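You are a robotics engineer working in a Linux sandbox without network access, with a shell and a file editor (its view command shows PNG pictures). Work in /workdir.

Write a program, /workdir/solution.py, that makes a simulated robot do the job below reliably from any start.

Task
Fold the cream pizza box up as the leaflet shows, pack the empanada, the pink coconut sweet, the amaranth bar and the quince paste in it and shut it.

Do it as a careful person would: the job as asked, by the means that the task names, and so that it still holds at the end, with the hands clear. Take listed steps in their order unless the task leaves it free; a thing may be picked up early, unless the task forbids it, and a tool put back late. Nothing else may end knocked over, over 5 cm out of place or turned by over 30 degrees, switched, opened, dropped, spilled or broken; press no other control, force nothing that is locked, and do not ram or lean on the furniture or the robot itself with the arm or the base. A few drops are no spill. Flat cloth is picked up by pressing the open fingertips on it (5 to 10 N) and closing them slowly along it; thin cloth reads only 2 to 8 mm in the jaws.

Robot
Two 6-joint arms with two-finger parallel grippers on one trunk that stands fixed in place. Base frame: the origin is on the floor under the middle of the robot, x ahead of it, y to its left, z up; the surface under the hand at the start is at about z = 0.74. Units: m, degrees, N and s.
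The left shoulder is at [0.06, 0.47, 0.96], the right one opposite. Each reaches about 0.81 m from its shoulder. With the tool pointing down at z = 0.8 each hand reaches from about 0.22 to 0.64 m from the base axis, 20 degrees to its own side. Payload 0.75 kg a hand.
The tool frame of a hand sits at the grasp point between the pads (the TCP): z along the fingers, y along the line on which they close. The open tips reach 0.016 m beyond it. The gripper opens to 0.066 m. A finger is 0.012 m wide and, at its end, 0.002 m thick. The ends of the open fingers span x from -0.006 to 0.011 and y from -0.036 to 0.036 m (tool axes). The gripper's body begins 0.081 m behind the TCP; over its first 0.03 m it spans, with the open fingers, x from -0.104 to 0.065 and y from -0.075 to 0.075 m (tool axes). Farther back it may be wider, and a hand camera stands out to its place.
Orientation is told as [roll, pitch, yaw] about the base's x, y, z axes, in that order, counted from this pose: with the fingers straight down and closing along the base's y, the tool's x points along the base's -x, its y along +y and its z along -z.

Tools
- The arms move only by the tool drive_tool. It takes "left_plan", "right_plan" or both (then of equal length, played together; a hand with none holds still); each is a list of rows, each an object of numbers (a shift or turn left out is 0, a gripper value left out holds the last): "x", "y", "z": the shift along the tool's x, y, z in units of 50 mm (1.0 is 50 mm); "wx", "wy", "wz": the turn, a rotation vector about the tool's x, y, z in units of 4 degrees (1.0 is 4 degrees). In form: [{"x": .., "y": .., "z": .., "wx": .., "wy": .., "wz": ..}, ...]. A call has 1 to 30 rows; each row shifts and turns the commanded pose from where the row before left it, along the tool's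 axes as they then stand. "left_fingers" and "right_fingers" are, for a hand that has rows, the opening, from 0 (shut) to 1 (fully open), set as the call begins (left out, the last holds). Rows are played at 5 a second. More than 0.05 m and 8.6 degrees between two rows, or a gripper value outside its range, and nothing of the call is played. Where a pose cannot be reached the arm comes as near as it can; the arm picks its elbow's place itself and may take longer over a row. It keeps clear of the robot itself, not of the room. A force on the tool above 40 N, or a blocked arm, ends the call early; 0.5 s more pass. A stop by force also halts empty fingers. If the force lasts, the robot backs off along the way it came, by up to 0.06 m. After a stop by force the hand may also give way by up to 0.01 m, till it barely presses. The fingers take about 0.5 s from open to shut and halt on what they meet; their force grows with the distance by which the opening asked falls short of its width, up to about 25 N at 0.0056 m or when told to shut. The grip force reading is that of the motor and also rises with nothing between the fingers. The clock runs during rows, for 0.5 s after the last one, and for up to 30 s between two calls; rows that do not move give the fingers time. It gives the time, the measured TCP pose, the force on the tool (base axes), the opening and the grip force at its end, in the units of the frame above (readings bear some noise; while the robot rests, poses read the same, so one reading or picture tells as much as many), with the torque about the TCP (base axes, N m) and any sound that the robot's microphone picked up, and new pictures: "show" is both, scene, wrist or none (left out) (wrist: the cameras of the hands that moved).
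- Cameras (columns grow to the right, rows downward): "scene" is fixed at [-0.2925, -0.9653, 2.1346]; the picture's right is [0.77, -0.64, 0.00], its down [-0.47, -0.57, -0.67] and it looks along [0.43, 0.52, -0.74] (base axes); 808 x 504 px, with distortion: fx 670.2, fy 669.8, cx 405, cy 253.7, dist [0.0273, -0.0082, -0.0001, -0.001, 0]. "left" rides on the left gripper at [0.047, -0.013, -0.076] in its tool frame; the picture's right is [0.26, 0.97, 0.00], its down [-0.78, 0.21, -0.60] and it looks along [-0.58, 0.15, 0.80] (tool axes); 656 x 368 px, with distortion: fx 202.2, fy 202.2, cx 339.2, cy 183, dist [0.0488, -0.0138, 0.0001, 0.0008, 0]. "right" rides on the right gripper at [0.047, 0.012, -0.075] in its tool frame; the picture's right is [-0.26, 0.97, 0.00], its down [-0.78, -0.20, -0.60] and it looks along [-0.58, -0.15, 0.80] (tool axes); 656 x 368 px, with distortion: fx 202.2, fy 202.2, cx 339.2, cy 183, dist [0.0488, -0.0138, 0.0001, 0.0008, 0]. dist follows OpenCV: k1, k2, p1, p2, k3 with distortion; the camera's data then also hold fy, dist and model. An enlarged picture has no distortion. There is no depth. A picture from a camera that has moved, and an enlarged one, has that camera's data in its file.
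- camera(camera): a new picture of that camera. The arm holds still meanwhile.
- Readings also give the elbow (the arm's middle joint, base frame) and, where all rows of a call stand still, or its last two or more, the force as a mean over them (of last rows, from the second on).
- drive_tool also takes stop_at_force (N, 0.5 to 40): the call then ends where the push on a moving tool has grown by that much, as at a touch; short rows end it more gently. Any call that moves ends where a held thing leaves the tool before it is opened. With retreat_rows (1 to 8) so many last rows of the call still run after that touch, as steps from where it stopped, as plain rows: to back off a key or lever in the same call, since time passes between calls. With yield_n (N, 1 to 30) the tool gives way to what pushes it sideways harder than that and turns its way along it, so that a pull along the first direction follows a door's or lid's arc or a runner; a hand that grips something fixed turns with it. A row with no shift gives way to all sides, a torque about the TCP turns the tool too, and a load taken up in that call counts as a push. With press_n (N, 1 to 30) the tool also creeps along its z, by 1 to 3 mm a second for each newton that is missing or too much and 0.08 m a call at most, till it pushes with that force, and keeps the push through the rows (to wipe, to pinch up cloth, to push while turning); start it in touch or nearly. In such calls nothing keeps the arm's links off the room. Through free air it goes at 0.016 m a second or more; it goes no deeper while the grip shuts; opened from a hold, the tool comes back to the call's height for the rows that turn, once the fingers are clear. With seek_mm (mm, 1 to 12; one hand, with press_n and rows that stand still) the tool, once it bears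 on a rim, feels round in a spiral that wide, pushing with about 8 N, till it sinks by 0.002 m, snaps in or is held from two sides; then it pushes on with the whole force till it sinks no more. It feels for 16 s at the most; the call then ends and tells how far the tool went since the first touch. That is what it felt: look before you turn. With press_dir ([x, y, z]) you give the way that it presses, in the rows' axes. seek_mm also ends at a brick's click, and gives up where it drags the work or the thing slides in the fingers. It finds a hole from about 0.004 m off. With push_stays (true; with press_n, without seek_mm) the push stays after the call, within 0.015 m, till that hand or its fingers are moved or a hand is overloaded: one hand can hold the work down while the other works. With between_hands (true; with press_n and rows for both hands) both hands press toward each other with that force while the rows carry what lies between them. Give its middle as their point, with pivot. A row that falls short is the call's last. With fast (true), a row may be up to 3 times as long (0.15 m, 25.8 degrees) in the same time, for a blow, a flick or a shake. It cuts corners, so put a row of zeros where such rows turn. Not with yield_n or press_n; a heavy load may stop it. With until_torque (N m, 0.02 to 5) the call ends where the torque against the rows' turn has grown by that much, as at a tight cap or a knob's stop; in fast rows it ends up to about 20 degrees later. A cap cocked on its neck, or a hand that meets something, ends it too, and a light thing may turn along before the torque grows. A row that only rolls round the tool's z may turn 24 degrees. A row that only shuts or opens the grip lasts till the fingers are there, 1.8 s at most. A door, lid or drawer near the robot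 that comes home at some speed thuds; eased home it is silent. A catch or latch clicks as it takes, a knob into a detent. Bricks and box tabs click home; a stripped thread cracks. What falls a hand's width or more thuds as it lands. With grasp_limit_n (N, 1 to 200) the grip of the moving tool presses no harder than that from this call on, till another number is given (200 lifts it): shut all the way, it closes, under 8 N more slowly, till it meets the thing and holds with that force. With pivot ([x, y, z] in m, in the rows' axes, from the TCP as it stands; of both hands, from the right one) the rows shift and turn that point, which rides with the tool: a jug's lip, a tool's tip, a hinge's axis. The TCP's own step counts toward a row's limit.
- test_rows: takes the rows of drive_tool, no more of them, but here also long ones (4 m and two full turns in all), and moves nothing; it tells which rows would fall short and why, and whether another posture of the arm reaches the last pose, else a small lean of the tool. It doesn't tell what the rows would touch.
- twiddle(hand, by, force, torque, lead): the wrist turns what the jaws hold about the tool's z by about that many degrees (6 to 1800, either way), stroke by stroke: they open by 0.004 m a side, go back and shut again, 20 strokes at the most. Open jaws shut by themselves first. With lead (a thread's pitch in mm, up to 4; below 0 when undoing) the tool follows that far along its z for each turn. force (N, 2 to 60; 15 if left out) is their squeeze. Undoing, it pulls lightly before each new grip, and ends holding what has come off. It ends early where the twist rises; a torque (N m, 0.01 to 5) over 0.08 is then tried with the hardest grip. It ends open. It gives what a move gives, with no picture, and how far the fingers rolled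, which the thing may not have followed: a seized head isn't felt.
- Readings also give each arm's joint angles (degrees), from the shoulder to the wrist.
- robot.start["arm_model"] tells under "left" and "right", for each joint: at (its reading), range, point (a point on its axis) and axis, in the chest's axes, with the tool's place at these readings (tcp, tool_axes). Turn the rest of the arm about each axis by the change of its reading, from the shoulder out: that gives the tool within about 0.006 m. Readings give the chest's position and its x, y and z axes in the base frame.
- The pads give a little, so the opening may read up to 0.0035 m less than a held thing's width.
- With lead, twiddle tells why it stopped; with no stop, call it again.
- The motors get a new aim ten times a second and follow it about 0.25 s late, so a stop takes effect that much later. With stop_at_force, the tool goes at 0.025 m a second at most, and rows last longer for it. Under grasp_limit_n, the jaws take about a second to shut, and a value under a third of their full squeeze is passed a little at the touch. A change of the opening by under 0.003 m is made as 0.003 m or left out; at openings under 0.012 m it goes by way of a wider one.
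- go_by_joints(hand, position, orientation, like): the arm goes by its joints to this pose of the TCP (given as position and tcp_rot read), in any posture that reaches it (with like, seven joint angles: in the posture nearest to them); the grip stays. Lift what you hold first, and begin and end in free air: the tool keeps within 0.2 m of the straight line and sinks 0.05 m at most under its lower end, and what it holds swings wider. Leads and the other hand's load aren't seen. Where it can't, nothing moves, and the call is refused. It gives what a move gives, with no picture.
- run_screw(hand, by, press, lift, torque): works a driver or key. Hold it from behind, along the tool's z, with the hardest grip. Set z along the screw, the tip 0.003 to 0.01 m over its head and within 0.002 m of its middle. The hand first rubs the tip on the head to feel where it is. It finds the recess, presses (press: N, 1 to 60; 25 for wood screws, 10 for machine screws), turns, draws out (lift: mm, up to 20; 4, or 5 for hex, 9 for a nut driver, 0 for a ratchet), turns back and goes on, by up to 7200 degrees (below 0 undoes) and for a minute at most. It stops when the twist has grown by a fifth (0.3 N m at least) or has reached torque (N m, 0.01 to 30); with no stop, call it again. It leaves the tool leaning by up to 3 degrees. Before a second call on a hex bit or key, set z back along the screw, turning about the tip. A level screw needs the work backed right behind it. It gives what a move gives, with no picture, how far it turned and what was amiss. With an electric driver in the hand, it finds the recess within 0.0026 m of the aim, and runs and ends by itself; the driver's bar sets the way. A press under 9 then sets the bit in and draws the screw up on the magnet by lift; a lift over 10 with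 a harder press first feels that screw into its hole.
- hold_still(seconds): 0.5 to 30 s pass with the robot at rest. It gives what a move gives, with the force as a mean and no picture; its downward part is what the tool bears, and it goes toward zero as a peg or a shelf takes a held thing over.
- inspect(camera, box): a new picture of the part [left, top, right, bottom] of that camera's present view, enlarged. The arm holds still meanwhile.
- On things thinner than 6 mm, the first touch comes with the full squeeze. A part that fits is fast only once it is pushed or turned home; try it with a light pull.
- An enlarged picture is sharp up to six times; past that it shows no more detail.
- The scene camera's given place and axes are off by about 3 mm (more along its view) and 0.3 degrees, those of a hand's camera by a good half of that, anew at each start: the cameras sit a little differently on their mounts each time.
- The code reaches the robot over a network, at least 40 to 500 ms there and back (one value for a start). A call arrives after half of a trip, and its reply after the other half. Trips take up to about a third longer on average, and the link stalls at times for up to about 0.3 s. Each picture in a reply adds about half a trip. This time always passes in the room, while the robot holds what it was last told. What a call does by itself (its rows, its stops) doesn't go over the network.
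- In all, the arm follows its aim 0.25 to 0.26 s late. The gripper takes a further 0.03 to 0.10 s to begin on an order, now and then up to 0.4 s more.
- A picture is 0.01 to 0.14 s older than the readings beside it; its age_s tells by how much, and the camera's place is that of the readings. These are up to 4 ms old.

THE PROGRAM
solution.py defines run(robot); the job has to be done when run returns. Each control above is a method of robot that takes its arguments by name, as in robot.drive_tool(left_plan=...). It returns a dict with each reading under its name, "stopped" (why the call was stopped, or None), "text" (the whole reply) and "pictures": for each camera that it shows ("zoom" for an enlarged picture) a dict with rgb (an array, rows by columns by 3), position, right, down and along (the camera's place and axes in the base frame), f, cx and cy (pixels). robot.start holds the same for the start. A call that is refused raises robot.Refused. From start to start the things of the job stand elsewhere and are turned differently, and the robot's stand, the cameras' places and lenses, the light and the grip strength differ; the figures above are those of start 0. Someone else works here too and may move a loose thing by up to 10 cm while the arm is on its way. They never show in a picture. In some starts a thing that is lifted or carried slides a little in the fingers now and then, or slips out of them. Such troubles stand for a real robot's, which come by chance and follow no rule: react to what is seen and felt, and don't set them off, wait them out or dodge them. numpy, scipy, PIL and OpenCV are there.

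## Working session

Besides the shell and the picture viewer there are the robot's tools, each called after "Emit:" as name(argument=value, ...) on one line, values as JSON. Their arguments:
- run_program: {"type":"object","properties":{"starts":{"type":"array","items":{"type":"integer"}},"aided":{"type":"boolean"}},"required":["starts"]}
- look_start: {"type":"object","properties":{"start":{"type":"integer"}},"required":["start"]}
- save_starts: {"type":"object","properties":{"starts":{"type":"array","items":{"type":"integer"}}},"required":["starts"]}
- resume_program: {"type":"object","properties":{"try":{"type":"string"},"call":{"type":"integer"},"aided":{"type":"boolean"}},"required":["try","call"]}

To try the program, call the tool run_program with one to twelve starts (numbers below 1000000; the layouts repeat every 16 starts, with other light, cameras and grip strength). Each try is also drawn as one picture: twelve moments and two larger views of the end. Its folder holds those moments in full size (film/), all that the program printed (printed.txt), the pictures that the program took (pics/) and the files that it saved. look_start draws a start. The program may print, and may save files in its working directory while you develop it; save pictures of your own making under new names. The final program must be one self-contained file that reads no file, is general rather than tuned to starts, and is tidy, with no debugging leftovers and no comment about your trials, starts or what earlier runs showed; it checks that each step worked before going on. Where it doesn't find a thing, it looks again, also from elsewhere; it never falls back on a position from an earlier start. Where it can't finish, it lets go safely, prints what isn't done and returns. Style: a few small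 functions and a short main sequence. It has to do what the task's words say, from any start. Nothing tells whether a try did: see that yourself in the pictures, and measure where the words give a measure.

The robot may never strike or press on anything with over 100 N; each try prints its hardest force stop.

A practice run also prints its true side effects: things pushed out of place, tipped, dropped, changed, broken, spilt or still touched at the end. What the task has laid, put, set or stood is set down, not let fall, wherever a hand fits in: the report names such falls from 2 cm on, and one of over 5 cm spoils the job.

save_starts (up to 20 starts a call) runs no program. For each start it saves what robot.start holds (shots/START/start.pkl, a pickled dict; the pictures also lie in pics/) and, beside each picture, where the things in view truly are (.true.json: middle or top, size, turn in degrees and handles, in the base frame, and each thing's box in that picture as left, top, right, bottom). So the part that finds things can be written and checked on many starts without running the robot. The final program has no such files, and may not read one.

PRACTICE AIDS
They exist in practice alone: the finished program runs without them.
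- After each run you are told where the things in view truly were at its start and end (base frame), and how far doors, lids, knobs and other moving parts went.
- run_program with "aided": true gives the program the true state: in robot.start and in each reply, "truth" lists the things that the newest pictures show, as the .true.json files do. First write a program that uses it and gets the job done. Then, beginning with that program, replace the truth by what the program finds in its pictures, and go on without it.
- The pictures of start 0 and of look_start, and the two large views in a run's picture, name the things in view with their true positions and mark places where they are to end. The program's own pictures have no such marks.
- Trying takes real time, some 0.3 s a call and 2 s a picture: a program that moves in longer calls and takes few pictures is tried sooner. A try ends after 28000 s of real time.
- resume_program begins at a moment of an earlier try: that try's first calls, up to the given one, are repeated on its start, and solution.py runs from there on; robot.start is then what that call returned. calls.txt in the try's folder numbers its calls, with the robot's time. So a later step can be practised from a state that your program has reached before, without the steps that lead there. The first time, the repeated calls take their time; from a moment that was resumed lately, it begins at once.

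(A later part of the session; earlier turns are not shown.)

```bash
cd /workdir && md5sum solution.py tmp/solution_081.py && wc -l src/*.py solution.py && du -sh runs && df -h . | tail -1
```

```text
9abae3d15db4852acde02c9852ecf084  solution.py
9abae3d15db4852acde02c9852ecf084  tmp/solution_081.py
   102 src/1_base.py
   187 src/2_arm.py
    59 src/3_view.py
   257 src/4_box.py
   154 src/5_look.py
   434 src/6_fold.py
   214 src/7_food.py
   187 src/8_main.py
   159 src/dev.py
    10 src/x_crimp.py
    22 src/x_drag.py
    27 src/x_hold.py
    13 src/x_lid.py
    11 src/x_seat.py
     1 src/x_stop.py
  1594 solution.py
  3431 total
4.7G	runs
/dev/vda        252G  6.4G   75G   8% /
```

```bash
cd /workdir && cat src/7_food.py
```

```text
# ---------------------------------------------------------------- the food

def oblong(length, width):
    return np.array([(1, 1), (-1, 1), (-1, -1), (1, -1)]) * [length / 2, width / 2]


def arc(radii, span, y=0):
    return np.array([cs(angle) * radii + [0, y] for angle in range(0, span + 1, 15)])


# A tint is (red - green, green - blue) / red. Where the quince paste mirrors a lamp it is as pink as the sweet,
# and only its dark rim tells them apart.
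TINTS = {'brown': [(0.19, 0.32), (0.28, 0.3), (0.33, 0.34)], 'yellow': [(0.11, 0.22), (0.16, 0.245)],
         'red': [(0.2, -0.11), (0.28, -0.15), (0.3, -0.06), (0.38, -0.04), (0.46, -0.02), (0.54, 0.02), (0.66, 0.07)],
         'wood and card': [(0.14, 0.17), (0.18, 0.19), (0.24, 0.19), (0.04, 0.05), (0.1, 0.1)]}
# Plain is the score of a plain sighting. The place is in the box; the hand's lean keeps it within reach.
Food = namedtuple('Food', 'name top symmetry colour dark plain place lean')
FOODS = [Food('empanada', arc([39.5, 37], 180, -18.5), 360, 'brown', None, 0.45, (-31, 35), 18),
         Food('amaranth bar', oblong(70, 36), 180, 'yellow', None, 0.25, (32, 38), 18),
         Food('pink coconut sweet', arc([23, 23], 345), 1, 'red', False, 0.55, (-27, -36), 8),
         Food('quince paste', oblong(50, 36), 180, 'red', True, 0.6, (32, -35), 8)]
BOARD = 9
# Postures for looking over the table and into the box, as arguments of post().
OVER_TABLE = [(350, -290, 210, 180, 10, 0), (470, -290, 190, 180, 10, 0), (400, -200, 170, -90, 18, 90),
              (340, -260, 200, -60, 8, -40)]
OVER_BOX = [(0, -45, 130, -90, 0, 90), (35, -35, 90, -90, 8, 90), (-30, 0, 110, -90, 18, 90)]


def mismatch(colour, clipped, brightest, tint):
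    """How far colours are from a tint, once their over-exposed channels are restored to suit it."""
    shade = np.array([1, 1 - tint[0], 1 - sum(tint)])
    level = np.minimum((colour / shade).max(-1), brightest)
    colour = np.maximum(colour, clipped * level[..., None] * shade)
    return ((-np.diff(colour) / (colour[..., :1] + 2) - tint) ** 2).sum(-1)


def likeness(view, food, ground):
    """For points of a 2 mm grid, the chance that the picture shows this food there."""
    pixels = view.project(ground)
    seen = view.sample(view.clear, pixels) * (apply(inv(view.T), ground)[..., 2] > 25) * (ground[..., 0] > 250)
    colour, raw = (view.sample(cv2.GaussianBlur(image, (0, 0), 1), pixels) for image in (view.rgb, view.raw))
    light, near = cv2.blur(seen * colour[..., 0], (45, 45)) / (cv2.blur(seen, (45, 45)) + 0.01), {}
    for name, tints in TINTS.items():
        brightest = light * (1.14 if name == 'wood and card' else 1.5)
        near[name] = np.exp(-np.min([mismatch(colour, raw > 247, brightest, tint) for tint in tints], axis=0) / 0.0015)
    chance = seen * near[food.colour] / (sum(near.values()) + 1e-4)
    if food.dark is not None:
        chance *= (cv2.blur(chance * (colour[..., 1] < 0.53 * colour[..., 0]), (25, 25)) > 0.02) == food.dark
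    return chance.astype(np.float32)


def spot(view, food, near, reach):
    """How plainly the food is seen within reach of a point and on its level, and the pose of its underside."""
    steps = np.arange(-reach - 50, reach + 51, 2.0)
    table = likeness(view, food, np.stack([*np.meshgrid(steps, steps), np.full((len(steps),) * 2, 14)], -1) + near)
    fits = []
    for yaw in range(0, food.symmetry, 4):
        corners = np.round(8 * food.top @ turn(Z, yaw)[:2, :2].T + 400).astype(np.int32)
        shape = cv2.fillConvexPoly(np.zeros((51, 51), np.uint8), corners, 1, shift=4)
        around = cv2.dilate(shape, np.ones((13, 13))) - shape
        template = shape / shape.sum() - 1.5 * around / around.sum()
        _, best, _, cell = cv2.minMaxLoc(cv2.matchTemplate(table, template.astype(np.float32), cv2.TM_CCORR))
        fits.append((best, 2 * cell[0] - reach, 2 * cell[1] - reach, yaw))
    best, x, y, yaw = max(fits)
    return best, pose(near + [x, y, 0], turn(Z, yaw))


def locate(view, food, near, reach):
    """The food's pose, if it is fairly well seen just where it was expected or plainly seen within reach of that."""
    score, T = spot(view, food, near, 24)
    if score > 0.6 * food.plain and np.linalg.norm(T[:3, 3] - near) < 12:
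        return T
    score, T = spot(view, food, near, reach)
    return T if score > food.plain else None


def grasp(food, T, ahead):
    """Tool pose that takes the food across its width, with the camera looking roughly along a bearing."""
    turns = 90 if food.symmetry == 1 else 180
    look = turns * round((ahead - heading(T)) / turns)
    return post(T, 0, 0, 4.5, look + 180, food.lean, look)


def hover(arm, box, food):
    """Find the food and stop above it, where it is seen to lie still; give its pose, or None."""
    for lookout in 2 * ([post(on_table(0, 0), *each) for each in OVER_TABLE] + [post(box.T, *each) for each in OVER_BOX]):
        arm.travel(lookout, 130, grip=66)
        T, ahead = locate(arm.view(), food, np.array([450, -210, TABLE + BOARD]), 280), 30
        if T is not None and gap(T, box.T)[0] < 165:
            ahead = heading(box.T) + 90
        for _ in range(3):
            if T is None:
                break
            goal = grasp(food, T, ahead)
            arm.travel(up(goal, 55), 90)
            T, ahead = locate(arm.view(), food, T[:3, 3], 120), heading(-goal)
            if T is not None and gap(grasp(food, T, ahead), goal)[0] < 15:
                return T
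    return None


def holding(arm):
    return 12 < arm.width < 58


def take(arm, food, T, margin):
    """Feel with the open fingers for the level that the food lies on and take it gently; give the pose
    in which it was taken, or None if something is under a fingertip."""
    goal = grasp(food, T, heading(-arm.goal))
    arm.move([up(goal, 35), up(goal, 18)], step=8, grip=np.ptp(food.top[:, 1]) + margin, rest=1)
    for height in range(14, -11, -4):
        before = arm.T[2, 3]
        arm.move(up(goal, height), rest=1)
        if arm.T[2, 3] > max(before - 1.5, arm.goal[2, 3] + 2):
            break
    if arm.T[2, 3] > goal[2, 3] + 2:
        return arm.move(up(goal, 55), step=8)
    if arm.T[2, 3] < goal[2, 3] - 7:
        goal = up(goal @ pose([-4, 0, 0]), -7.5)
    arm.move(goal, rest=1)
    arm.move(goal, grip=0, limit=4, rest=7)
    arm.move(up(goal, 30), step=8)
    return goal


def set_down(arm, T):
    """Lower the hand, let go and draw back; tell whether it held something till then."""
    arm.move(up(T, 10), step=10)
    arm.move(T, step=3, rest=1)
    held = holding(arm)
    arm.move(T, grip=arm.width + 8, rest=3)
    arm.move([T @ pose([0, 0, -30]), up(T @ pose([0, 0, -30]), 45)], step=10)
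    return held


def seat(box, food, z=3, v=None):
    return box.T @ pose([food.place[0], food.place[1] if v is None else v, z], turn(Z, 90))


def put(arm, box, food):
    """Carry the food low, lift it only to pass the front wall, see how it sits in the fingers and set it down."""
    at = lambda z, v=None: grasp(food, seat(box, food, z, v), heading(box.T) + 90)
    inside = food.top[:, 0].max() - 59
    if confirm(arm, box) and apply(inv(box.T), arm.T[:3, 3])[1] < -140:
        path = [at(39, -145), at(67, -140)]
    else:
        path = [up(arm.goal, at(67)[2, 3] - arm.goal[2, 3])]
    if holding(arm):
        arm.move(path + [at(67, inside), at(47, inside)], step=18)
    if holding(arm):
        require(confirm(arm, box), 'the box is not where it was')
        above = seat(box, food, 47, inside)[:3, 3]
        seen = locate(arm.view(), food, above, 24)
        slip = np.zeros(3) if seen is None else (seen[:3, 3] - above - (arm.T - at(47, inside))[:3, 3]) * [1, 1, 0]
        shift = pose(-unit(slip) * max(np.linalg.norm(slip) - 7, 0))
        arm.move(shift @ at(47), step=18)
        if holding(arm) and set_down(arm, shift @ at(3)):
            box.contents.add(food.name)


def well_placed(box, food, T):
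    """Whether food with this pose lies in the box, clear of the wings, the flap and the places of the food to come."""
    outline = lambda each, T: apply(inv(box.T) @ T, np.insert(each.top, 2, 0, axis=1))[:, :2].astype(np.float32)
    to_come = [each for each in FOODS if each.name not in box.contents | {food.name}]
    overlaps = [cv2.intersectConvexConvex(outline(food, T), outline(each, seat(box, each)))[0] for each in to_come]
    u, v = outline(food, T).T
    return np.abs(u).max() < 72 and -70 < v.min() and v.max() < 88 and sum(overlaps) < 30


def packed(view, box, food):
    T = locate(view, food, seat(box, food)[:3, 3], 110)
    return T is not None and well_placed(box, food, T)


def missing(arm, box, foods):
    """Which of these foods are not seen to be packed from any of several places."""
    for stance in OVER_BOX:
        if foods:
            arm.travel(post(box.T, *stance), grip=66)
            require(confirm(arm, box), 'the box is not where it was')
            view = arm.view()
            foods = [food for food in foods if not packed(view, box, food)]
    return foods


def carry(arm, box, food, taken):
    """Put the food into the box, or else back where it was taken."""
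    box.contents.discard(food.name)
    try:
        put(arm, box, food)
    except Mishap:
        if holding(arm):
            arm.travel(up(taken, 30), 90)
            set_down(arm, taken)
        raise


def pack_one(arm, box, food):
    """Move the food until it has been set down in the box and is seen to lie well there, or is seen nowhere else.
    Food that has slipped into the box is taken up again, if the fingers fit round it."""
    for failures, (margin, lean) in enumerate(zip((24, 24, 24, 14, 10, 10), food.lean - np.array([0, 0, 8, 8, 12, 0]))):
        food = food._replace(lean=lean)
        T = hover(arm, box, food)
        if T is None:
            return require(food.name in box.contents, f'the {food.name} cannot be found')
        if well_placed(box, food, T) and (food.name in box.contents or failures > 4):
            return box.contents.add(food.name)
        taken = take(arm, food, T, margin)
        if taken is not None:
            carry(arm, box, food, taken)
            if food.name in box.contents and (packed(arm.view(), box, food) or not missing(arm, box, [food])):
                return
    raise Mishap(f'the {food.name} is not in the box')
```

```bash
cd /workdir && cat src/6_fold.py
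```

```text
# ---------------------------------------------------------------- ways of bending card

PAD_SLOPE = 4.7
# The blank's centre of weight, and spots to drag it by: u, v, and the radius at which its friction then seems to act.
BALANCE = np.array([0, 75])
SPOTS = [(0, 190, 280), (0, 225, 280), (0, 318, 230)] + [
    (s * u, v, radius) for s in (-1, 1) for u, v, radius in ((106, -112, 180), (106, 108, 180), (98, 232, 220))]
# Rolling the front wall over: the hand's lean and opening, the outer tip's x and z, and the downward push.
ROLL = [(33, 45, 5, 36, 3), (18, 42, 7, 36, 6), (8, 37, 8, 33, 10), (2, 33, 8, 28, 12), (0, 28, 7, 23, 13),
        (0, 23, 5, 22, 10), (0, 20, 3.5, 22, 7), (0, 15, 3, 22, 5)]
LOCKED = {'front wall': 90, 'wall top': 88, 'inner wall': 92, 'left side': 89, 'right side': 89,
          'left front ear': 90, 'right front ear': 90}
SPRUNG = {'front wall': 48, 'wall top': 15, 'inner wall': 87, 'left side': 84, 'right side': 84,
          'left front ear': 78, 'right front ear': 78}
SHUT = {'back wall': 88, 'lid': 92, 'flap': 86}
AJAR = {'back wall': 45, 'lid': 25, 'flap': 62}


def crease(box, name, v=None):
    """Frame on the table under a panel's crease, with x pointing outward over the flat panel."""
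    _, point, out, _ = PANELS[name]
    return box.T @ pose([point[0], point[1] if v is None else v, 0], turn(Z, out))


def length(name):
    _, point, out, outline = PANELS[name]
    return 48.4 if name == 'inner wall' else ((np.array(outline) - point) @ cs(out)).max()


def face(r, angle):
    """The point (x, z) on the outer face of a raised panel, r from its crease."""
    return r * cs(angle) + 1.5 * cs(angle - 90) + [0, 1.5]


def finger(H, x, z, lean, side, half, pitch=0, y=0):
    """Tool pose with one fingertip at (x, y, z) of the crease frame H: the outer one if half, which is half
    the opening, is positive. The wrist leans outward; side is 1 for the tool's y to point outward."""
    R = turn(Y, lean) @ turn(X, pitch) @ turn(Z, -90 * side) @ DOWN
    return H @ pose(np.array([x, y, z]) - R @ (TIP + [0, side * half, 0]), R)


def sprung_back(angle):
    return 0.62 * (angle - 11)


def hold(arm, box, v, force, opening=60, lean=25, z=3):
    """Press both fingertips on the box's middle line."""
    at = lambda above: post(box.T, 0, v, z + above, 90 * arm.side, lean)
    approach(arm, box, lambda: at(10), 120, grip=opening, limit=200)
    arm.move([at(4), at(0)], step=3)
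    arm.move(at(0), push=-force * Z)


def dragged(T, spot, target):
    """Where the box comes to lie when a spot on it is dragged to a target."""
    lever = spot[:2] - BALANCE
    for point in np.linspace(apply(T, np.r_[spot[:2], 0]), target, 5)[1:]:
        step = apply(inv(T), point) - np.r_[spot[:2], 0]
        angle = np.degrees((lever[0] * step[1] - lever[1] * step[0]) / (lever @ lever + spot[2] ** 2))
        T = T @ pose(step) @ about(np.r_[spot[:2], 0], Z, angle)
    return T


def plan_drag(arm, box, place):
    """The spot and the target of the drag that does most to bring the box to a place, within the free part of the table."""
    def excess(T):
        x, y, _ = apply(T, rim).T
        return np.array([x[y < 350].max() - 585, -140 - y.min(), y.max() - 520, 350 - apply(T, np.r_[BALANCE, 0])[0]])

    def cost(drag):
        spot, start, target = drag
        ends, T = np.array([start, target]), dragged(box.T, spot, target)
        awkward = [np.linalg.norm((ends - arm.pivots[1])[:, :2], axis=1).max() - 590, np.abs(ends[:, 0] - 435).max() - 125,
                   *(excess(T) - allowed)]
        shift, angle = gap(T, place)
        return shift + 0.5 * angle ** 2 + 3 * angle + 0.03 * np.linalg.norm(target - start) + 20 * max(0, *awkward)

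    frames = box.frames()
    rim = np.array([apply(inv(box.T) @ frame, point) for frame, point in zip(frames[EDGES[0]], EDGES[1])])
    allowed, drags = np.max([excess(box.T), excess(place), np.zeros(4)], axis=0), []
    for spot in np.array(SPOTS + [(0, v * arm.side, 330) for v in (-35, 0, 25)]):
        start, end = (apply(T, np.r_[spot[:2], 0]) for T in (box.T, place))
        if frames[panel_at(spot)][2, 2] > 0.998:
            steps = [np.r_[far * cs(way), 0] for far in (15, 35, 70, 120) for way in range(0, 360, 30)]
            drags += [(spot, start, start + step) for step in steps + [end - start, (place - box.T)[:3, 3]]]
    spot, _, target = min(drags, key=cost)
    return spot, target


def bring(arm, box, place, play=(8, 4)):
    """Slide the box to a place under the shut fingertips, if it is not there."""
    at = lambda point, z: post(on_table(*point[:2]), 0, 0, z, 90 * arm.side, 25)
    for _ in range(14):
        if (gap(box.T, place) < play).all():
            return
        park(arm.other)
        spot, target = plan_drag(arm, box, place)
        approach(arm, box, lambda: at(apply(box.T, np.r_[spot[:2], 0]), 13), 120, grip=0, limit=200)
        start, aim = apply(box.T, np.r_[spot[:2], 0]), target
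        arm.move([at(start, 7), at(start, 3)], step=3)
        arm.move(at(start, 3), push=-18 * Z)
        offset = start - arm.T[:3, 3]
        for _ in range(2):
            arm.move(at(aim, 3), step=10, push=-18 * Z, rest=1)
            reached = np.r_[(arm.T[:3, 3] + offset)[:2], TABLE]
            aim = aim + np.clip(target - reached, -10, 10)
        box.T = dragged(box.T, spot, reached)
        arm.move(up(arm.T, 30))
        arm.move(up(arm.goal, 70), grip=66)
        inspect(arm, box)
    require((gap(box.T, place) < np.multiply(play, 2)).all(), 'the box does not slide to its working place')


def crimp(arm, box, name, again, side, v=None, most=40, pitch=0):
    """Give a low panel a bend with one hand: the inner finger holds the card down, the outer one brings it up.
    Where a flat panel has slipped from it before, the outer finger dips by another amount."""
    start, size = np.clip(box[name], 0, 50), length(name)
    double = name == 'inner wall'
    dip, limit = ((0.3, 1.3, -0.5)[again % 3], 12) if start < 4 else (0, 12 if double else 10)
    edge, roll = face(size, start), np.interp(start, [0, 6, 35, 55], [-2.4, -2, 0, 17])
    anchor = np.array([max(edge[0] - (61 - (edge[1] - 3) * cs(roll)[1]) / cs(roll)[0], -45), 3.0])
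    on_pad = max((edge - anchor) @ cs(roll + 90), 0)

    def jaws(angle):
        """The roll and the opening that keep the panel's edge at the same place on the pad."""
        d = face(size, angle) - anchor
        roll = bearing(d) - np.degrees(np.arcsin(on_pad / np.linalg.norm(d)))
        return roll, d @ cs(roll) - on_pad * np.tan(np.radians(PAD_SLOPE))

    def at(roll, opening, above=0):
        z = 3 + above + 2 * max(cs(roll)[1], 0) + 6 * abs(cs(pitch)[1])
        return finger(crease(box, name, v), anchor[0], z, dip - roll, side, -opening / 2, pitch)

    end = start
    while end < (80 if double or start > 4 else 36) and jaws(end + 2)[0] < most:
        end += 2
    push, squeeze = -(22 if start < 15 else 19) * Z, np.interp(on_pad, [4, 15], [14, 6])
    approach(arm, box, lambda: at(roll, 66, edge[1] + 10), 100, grip=66, limit=limit)
    arm.move([at(roll, 66, 10), at(roll, 66, 4), at(roll, 66)], step=6)
    arm.move(at(roll, 66), push=push)
    for angle in np.linspace(start, end, int(np.ceil((end - start) / 18)) + 1):
        roll, opening = jaws(angle)
        arm.move(at(roll, opening - 2), rate=4, push=push, grip=opening - squeeze, rest=5 * (angle == start))
    caught, rest = arm.grip > 2, max(sprung_back(end), start)
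    if end > 40:
        arm.move(arm.goal, push=0.8 * push, rest=8)
    for angle in np.linspace(end, rest + 6, int(np.ceil((end - rest) / 26)) + 1)[1:]:
        roll, opening = jaws(angle)
        arm.move(at(roll, opening - 1), rate=4, push=-8 * Z, grip=opening - 1)
    arm.move(at(roll, opening, 4), grip=opening + 3, rest=1)
    opening = min(opening + 10, 66)
    free = at(roll, opening, 5) @ pose([0, 0, -on_pad - 12])
    arm.move([at(roll, opening, 5), free, up(free, 30)], step=12, grip=opening)
    box.expect(name, max(rest - 10 * double, start) if caught else start, 7)
    arm.move(pose((80 if double else -80) * crease(box, name)[:3, 0]) @ up(arm.goal, max(TABLE + 100 - arm.goal[2, 3], 0)))
    inspect(arm, box, 100)


def sweep(arm, box, name, side, end, seconds, v=None, lean=15, pitch=0):
    """Bring a raised panel over with the pad of the outer finger, while the other hand holds the box."""
    def tip(angle):
        return face(length(name), angle) - np.interp(angle, [12, 25, 50], [9, 12, 8]) * cs(max(angle, 90 - lean - PAD_SLOPE))

    at = lambda p: finger(crease(box, name, v), *p, lean, side, 22.5, pitch)
    first = lambda: np.maximum(tip(box[name]), [-99, 2.5])
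    reached = lambda: bearing(np.maximum(apply(inv(crease(box, name, v)), arm.tip(side))[::2] - [0, 1.5], [-99, 0])) + 2
    approach(arm, box, lambda: at(first() + [9, 25]), grip=45)
    arm.move([at(first() + [8, 1]), at(first())], step=6)
    angles = np.arange(min(box[name] + 5, end - 15, 125), min(end - 14, 126), 5)
    arm.move([at(tip(angle)) for angle in angles], step=10)
    aim = angles[-1]
    for child, (parent, *_) in PANELS.items():
        if parent == name:
            box.expect(child, -8, 5, 5)
    for _ in range(6):
        box.expect(name, reached(), 6)
        look(arm, box)
        if reached() > end - 2:
            break
        aim = min(aim + 0.7 * (end - reached()), end + 25)
        arm.move(at(tip(aim)), step=3)
    arm.wait(seconds)
    back = 0.55 * end - 5
    arm.move([at(tip(angle)) for angle in np.linspace(aim, back, 8)[1:]] + [at(tip(back) + [6, 25])], step=10)
    box.expect(name, sprung_back(end) + 3, 8)
    inspect(arm, box)


def turn_ear(arm, box, wall, end, r):
    """Sweep an ear inward with the tip of the outer finger, low down so that its side wall stays upright.
    The left hand does the back ears and the right hand the front ones."""
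    su, sv = (-1 if wall == 'left' else 1), arm.side
    side, ear = f'{wall} side', f'{wall} {"back" if sv > 0 else "front"} ear'

    def at(angle, out=0, z=7):
        c, s = cs(angle)
        return post(box.T, su * (62.5 - r * s + 2 * c + out), sv * (89.2 + r * c + 2 * s), z, sv * 90, 20)

    splay = lambda: (r + 12) * max(-cs(box[ear])[1], 0)
    out = lambda: 47 * cs(box[side])[0] + splay() + 9
    approach(arm, box, lambda: at(0, out(), 60), grip=40)
    arm.move([at(0, out(), 25), at(0, 8 + splay())], step=12)
    arm.move([at(angle) for angle in np.linspace(0, end, 19)], step=10)
    arm.wait(4)
    arm.move([at(angle) for angle in np.linspace(end, 60, 6)[1:]] + [at(55, 0, 65)], step=12)
    box.expect(ear, 70, 12)
    box.expect(side, doubt=4)
    arm.move(post(box.T, -su * 5, sv * 90, 90, sv * 90, 20))
    inspect(arm, box)


def nudge(arm, box, wall):
    """Push a side wall in until its ears stand on the floor of the box."""
    at = lambda out, z: post(box.T, (-1 if wall == 'left' else 1) * (63 + out), -52, z, -90, 20)
    approach(arm, box, lambda: at(22, 65), 90, grip=40)
    arm.move([at(22, 38), at(-7, 38)], step=8, rest=2)
    arm.move([at(16, 38), at(16, 70)], step=12)
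    box.expect(f'{wall} side', doubt=4)


def pinch_ear(arm, box, wall, end):
    """Straddle a side wall and squeeze its back ear against it."""
    su, ear = (-1 if wall == 'left' else 1), f'{wall} back ear'

    def at(angle, opening=46, back=0, z=8):
        c, s = cs(angle)
        return post(box.T, su * (81.5 - 36 * s + 1.5 * c + opening / 2), 89.2 + 36 * c + 1.5 * s + back, z, 90, 20)

    approach(arm, box, lambda: at(box[ear], 46, 22, 62), 100, grip=46, limit=8)
    arm.move([at(box[ear], 46, 14, 30), at(box[ear], 46, 9)], step=12)
    arm.move([at(angle) for angle in np.linspace(box[ear], 115, 7)], step=10)
    for angle in (128, 142, end):
        opening = 1.5 + cs(angle) @ [-1.5, 36]
        arm.move(at(angle, opening), step=4, grip=opening - 2, rest=1)
    arm.wait(4)
    arm.move([at(angle) for angle in np.linspace(end - 15, 75, 6)] + [at(75, 46, 10, 65)], step=12, grip=46)
    box.expect(ear, sprung_back(end), 9)
    inspect(arm, box, 100)


def curl_front(arm, box):
    """Give the front wall a first bend, then curl the inner wall back over it."""
    def tip(angle):
        wall = np.interp(angle, [30, 70, 105, 130], [16, 26, 26, 14])
        top = wall + np.interp(angle, [25, 60], [2, 11])
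        edge = 49.1 * cs(wall) + 6.8 * cs(top) + face(48.4, top + angle)
        return edge - 15 * cs(max(top + angle, 78 - PAD_SLOPE))

    at = lambda p, lean=12: finger(crease(box, 'front wall'), *p, lean, -1, 20)
    approach(arm, box, lambda: at((114, 30), 33), grip=40, limit=200)
    start = box['inner wall']
    arm.move([at((110, 2.5), 33), at((66, 2.5), 33)], step=8)
    arm.move([at(face(66, angle), 33) for angle in range(8, 41, 8)], step=8, rest=5)
    arm.move([at(face(68, 14), 33), at(tip(start) + [4, -3])], step=8)
    arm.move([at(tip(angle)) for angle in np.arange(start + 5, 151, 5)], step=8)
    arm.wait(15)
    arm.move([at(tip(angle)) for angle in np.linspace(150, 90, 6)[1:]] + [at((75, 55)), at((85, 75))], step=10)
    box.expect('front wall', 11, 5)
    box.expect('wall top', 0, 2)
    box.expect('inner wall', 85, 12)
    inspect(arm, box, 120)


def roll_front(arm, box):
    """Raise the front wall, then pinch the inner wall down behind the ears. The hand keeps its hold."""
    def tip(angle):
        return face(56, angle) - np.interp(angle, [12, 25, 50, 80], [7, 12, 12, 13]) * cs(max(angle, 55))

    H = lambda: crease(box, 'front wall')
    at = lambda p, lean, y=52, opening=66: finger(H(), *p, lean, -1, opening / 2, 0, y)
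    first = lambda: np.maximum(tip(box['front wall']), [0, 2])
    approach(arm, box, lambda: at(first() + [36, 40], 30, 0), 120, grip=66, limit=12)
    inward = -H()[:3, 0]
    arm.move([at(first() + [16, 0], 30, 0), at(first(), 30, 0)], step=6)
    arm.move([at(tip(angle), 30, 0) for angle in np.linspace(box['front wall'], 84, 18)[1:]], step=8, push=0.7 * inward)
    arm.wait(10)
    arm.move([at(tip(65), 30, 0), at(face(43, 42), 40, 0), at(face(43, 42), 40), at(face(34, 42), 42)], step=8)
    arm.move([at(face(34, angle), 42) for angle in (55, 68, 78, 85)], step=6, push=inward)
    arm.move(at(face(34, 85), 42, opening=57), grip=56, push=inward)
    for rows, out in ((ROLL, 0), (ROLL[2:], 3), (ROLL[2:], 5)):
        lag = np.zeros(2)
        for lean, opening, x, z, force in rows:
            spot = np.array([x + out * (opening > 25), z])
            arm.move(at(spot + lag, lean, opening=opening), step=4, rate=3, grip=opening - 1, limit=200, push=-force * Z, rest=1)
            lag = np.clip(lag + 0.5 * (spot - apply(inv(H()), arm.tip(-1))[::2]), [-6, -9], 6)
        arm.move(at((1.5 + lag[0] / 2, 18), 0, opening=8), grip=0, push=-6 * Z, rest=6)
        if arm.width < 12:
            break
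    require(arm.width < 12, 'the inner wall does not come down')
    arm.move(at((1.5 + lag[0] / 2, 14), -4, opening=8), grip=0, limit=12, push=-10 * Z, rest=3)
    for name, angle in LOCKED.items():
        box.expect(name, angle, 2)
    box.expect('wall top', 58, 5)
    box.expect('inner wall', 121, 5)


def press_front(left, right, box):
    """Press on the wall top until the tabs click into their slots, while the right hand pinches the wall."""
    at = lambda z, u=-66, v=-82: post(box.T, u, v, z, 155, 34, 55)
    left.move(up(left.goal, 70))
    approach(left, box, lambda: at(75, -70, 20), 90, grip=0, limit=200)
    left.move(at(62), step=15)
    left.move(at(53), step=4)
    with suppress(Mishap):
        for force, helping, limit in ((12, 14, 10), (22, 0, 0), (28, 0, 0), (33, 20, 16), (35, 25, 20), (38, 0, 0), (43, 0, 0)):
            if not clicked(left):
                left.move(at(50), push=-force * Z, rest=2)
            if helping and not clicked(left):
                right.move(right.goal, grip=0, limit=limit, push=-helping * Z, rest=2)
    if clicked(left):
        left.move(at(50), push=-25 * Z)
        level_front(right, box)
    left.move(at(51), push=-8 * Z)
    left.move([at(58), at(64, -70, -40), at(80, -70, 20)], step=12)
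    require(clicked(left), 'the tabs of the inner wall are not in their slots')


def level_front(arm, box):
    """Let go of the front wall and press its top down level."""
    top = pose(2.3 * box.T[:3, 1]) @ up(arm.T, TABLE + 53 - apply(arm.T, TIP)[2])
    arm.move(arm.T, rest=1)
    arm.move(arm.goal, grip=30, limit=200, rest=2)
    arm.move(up(top, 12))
    arm.move(up(top, 12), grip=0, rest=2)
    arm.move(top, step=4)
    for force in (14, 21, 26, 12):
        arm.move(up(top, -1), push=-force * Z, rest=2)
    arm.move([up(top, 12), pose(-15 * box.T[:3, 1]) @ up(top, 25)], step=12)


def clicked(arm):
    return 'click' in arm.heard + arm.other.heard


def on_lid(wall, lid, r, out=1.5):
    """The point (v, z) that is r along the lid from its crease and out from its outer face."""
    return [86.7, 1.5] + 48.9 * cs(wall) + r * cs(wall + lid) + out * cs(wall + lid - 90)


def lift_lid(arm, box, end=62):
    """Pinch the lid's flap and lift it until the back wall keeps a bend."""
    def at(wall, r=15, out=1):
        angle = wall + box['flap'] + np.interp(wall, [0, end], [2, -4])
        return finger(box.T @ pose(R=turn(Z, 90)), *(on_lid(wall, 0, 163.4 + out, 0) + r * cs(angle)), 90 - angle, 1, 0)

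    start = max(box['back wall'], 0)
    approach(arm, box, lambda: at(start, 55, 0), grip=36, limit=200)
    arm.move(at(start, 15, 0), step=12)
    arm.move(at(start, 15, 0), grip=0, rest=3)
    arm.move([at(wall) for wall in np.arange(start + 2, end + 1, 2)], step=15)
    arm.wait(5)
    arm.move([at(wall) for wall in np.linspace(end, 26, 8)[1:]], step=15)
    arm.move(at(26), grip=40, rest=1)
    arm.move(at(26, 65))
    box.expect('back wall', 21, 4)
    box.expect('lid', 1, 2)
    box.expect('flap', doubt=3)
    inspect(arm, box)


def behind_lid(box, u, wall, lid=0, r=None):
    """Tool pose with the shut fingers on the outside of the lid, r from its crease."""
    lean = np.interp(wall, [50, 90], [43, 35])
    r = r or np.interp(wall + lid, [60, 90, 120], [141, 110, 80])
    v, z = on_lid(wall, lid, r, 1.5 + (163.4 - r) * np.tan(np.radians(max(104 - lean - wall - lid, 0))))
    return post(box.T, u, v + 6 * cs(lean)[0], z - 12 * cs(lean)[1], 90, lean)


def raise_lid(arm, box, u, lid=0, r=None):
    """Reach under the half-raised lid, stand the back wall up and bring the lid to an angle with it.
    A lid whose crease has gone limp is pushed close to that crease, so that the wall follows."""
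    limp = box['lid'] * (box['lid'] > 20)
    start = lambda: 0.75 * (box['back wall'] + 0.7 * box['lid']) + 9 - 0.7 * limp
    at = lambda wall: behind_lid(box, u, wall, limp, limp and np.interp(wall + limp, [60, 80, 100], [141, 125, 30]))
    away = lambda v, z: pose(box.T[:3, :3] @ [0, v, z]) @ at(start() - 3)
    approach(arm, box, lambda: away(60, 20), 210, grip=0, limit=200)
    arm.move([away(40, 0), away(0, 0)], step=12)
    arm.move([at(wall) for wall in np.arange(start(), 91, 2)], step=15)
    arm.move([behind_lid(box, u, 90, angle, 30 if limp else r) for angle in np.arange(min(limp + 3, lid), lid + 1, 3)], step=15)


def prop_lid(arm, box):
    """Bend the back wall so far that the lid stays half open."""
    raise_lid(arm, box, 0, 21, 110)
    arm.wait(15)
    path = [behind_lid(box, 0, wall) for wall in range(90, 47, -6)]
    arm.move(path + [pose(40 * box.T[:3, 1]) @ path[-1]], step=15)
    box.expect('back wall', 43, 5)
    box.expect('lid', 6, 4)
    inspect(arm, box, 210)


def swing_lid(left, right, box):
    """Bring the lid over until its flap hangs above the front wall."""
    hold(right, box, -82, 15, lean=38, z=50)
    raise_lid(left, box, 20, 60)
    left.move(behind_lid(box, 20, 90, 63), step=15)
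    right.move([right.T @ pose([0, 0, -20]), pose(-60 * box.T[:3, 1]) @ right.T @ pose([0, 0, -30])])
    left.move([behind_lid(box, 20, 90, lid) for lid in (66, 69)], step=15)
    box.expect('back wall', 90, 1.5)
    box.expect('lid', 66, 3)


def tuck_lid(left, right, box):
    """Straddle the lid's front corner, squeeze the flap in behind the front wall and press the lid home."""
    def corner(lid, fold, above=0, opening=None, shift=(0, 0)):
        """The pose and the opening with one tip on the lid and the other on the face of the flap."""
        top = on_lid(90, lid, 128.4, 1.5 + above)
        d = top - (on_lid(90, lid, 163.4, 0) + 27 * cs(90 + lid + fold) + 1.5 * cs(lid + fold))
        opening = opening or np.linalg.norm(d)
        v, z = top + shift
        return finger(box.T @ pose(R=turn(Z, -90)), -v, z + 1, bearing(d), -1, -opening / 2), opening

    behind = lambda v, z: post(box.T, 0, v + 5.4, z, 90, 25)
    on_box = lambda T, point: apply(inv(box.T) @ T, point)[1:]
    approach(right, box, lambda: corner(68, box['flap'] + 28, 14, 66)[0], 180, grip=66, limit=200)
    flap, shift = box['flap'], np.zeros(2)
    right.move(corner(72, flap + 20, 0, 66)[0], step=5)
    left.move([up(left.goal, 20), behind(110, 75), behind(102, 22)], grip=60)
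    left.move(behind(87.5, 22), step=4)
    right.move(corner(72, flap - 12, 0, 66)[0], step=5)
    for fold in [*np.linspace(flap, 108, 6), 108, 108]:
        T, opening = corner(72, fold, shift=shift)
        right.move(T, step=4, grip=opening, rest=1)
        slid = max(on_box(left.T, TIP + 6 * X)[0] - 88.2, 0)
        miss = on_box(corner(72, fold)[0], TIP) + [slid, 0] - on_box(right.T, TIP)
        shift = np.clip(shift + [0.7, 0.4] * miss, [-25, -5], [25, 5])
    right.move(corner(79, 103, shift=shift)[0], step=4, rest=1)
    right.move(corner(79, 72, 0, 52, shift * [0.5, 1])[0], step=4, grip=52)
    right.move(corner(80, 72, 0, 66, shift * [0, 1])[0], step=4, grip=66)
    right.move(corner(91, 62, 0, 66)[0], step=4, push=-6 * Z, rest=2)
    left.move([behind(105, 22), behind(120, 120)])
```

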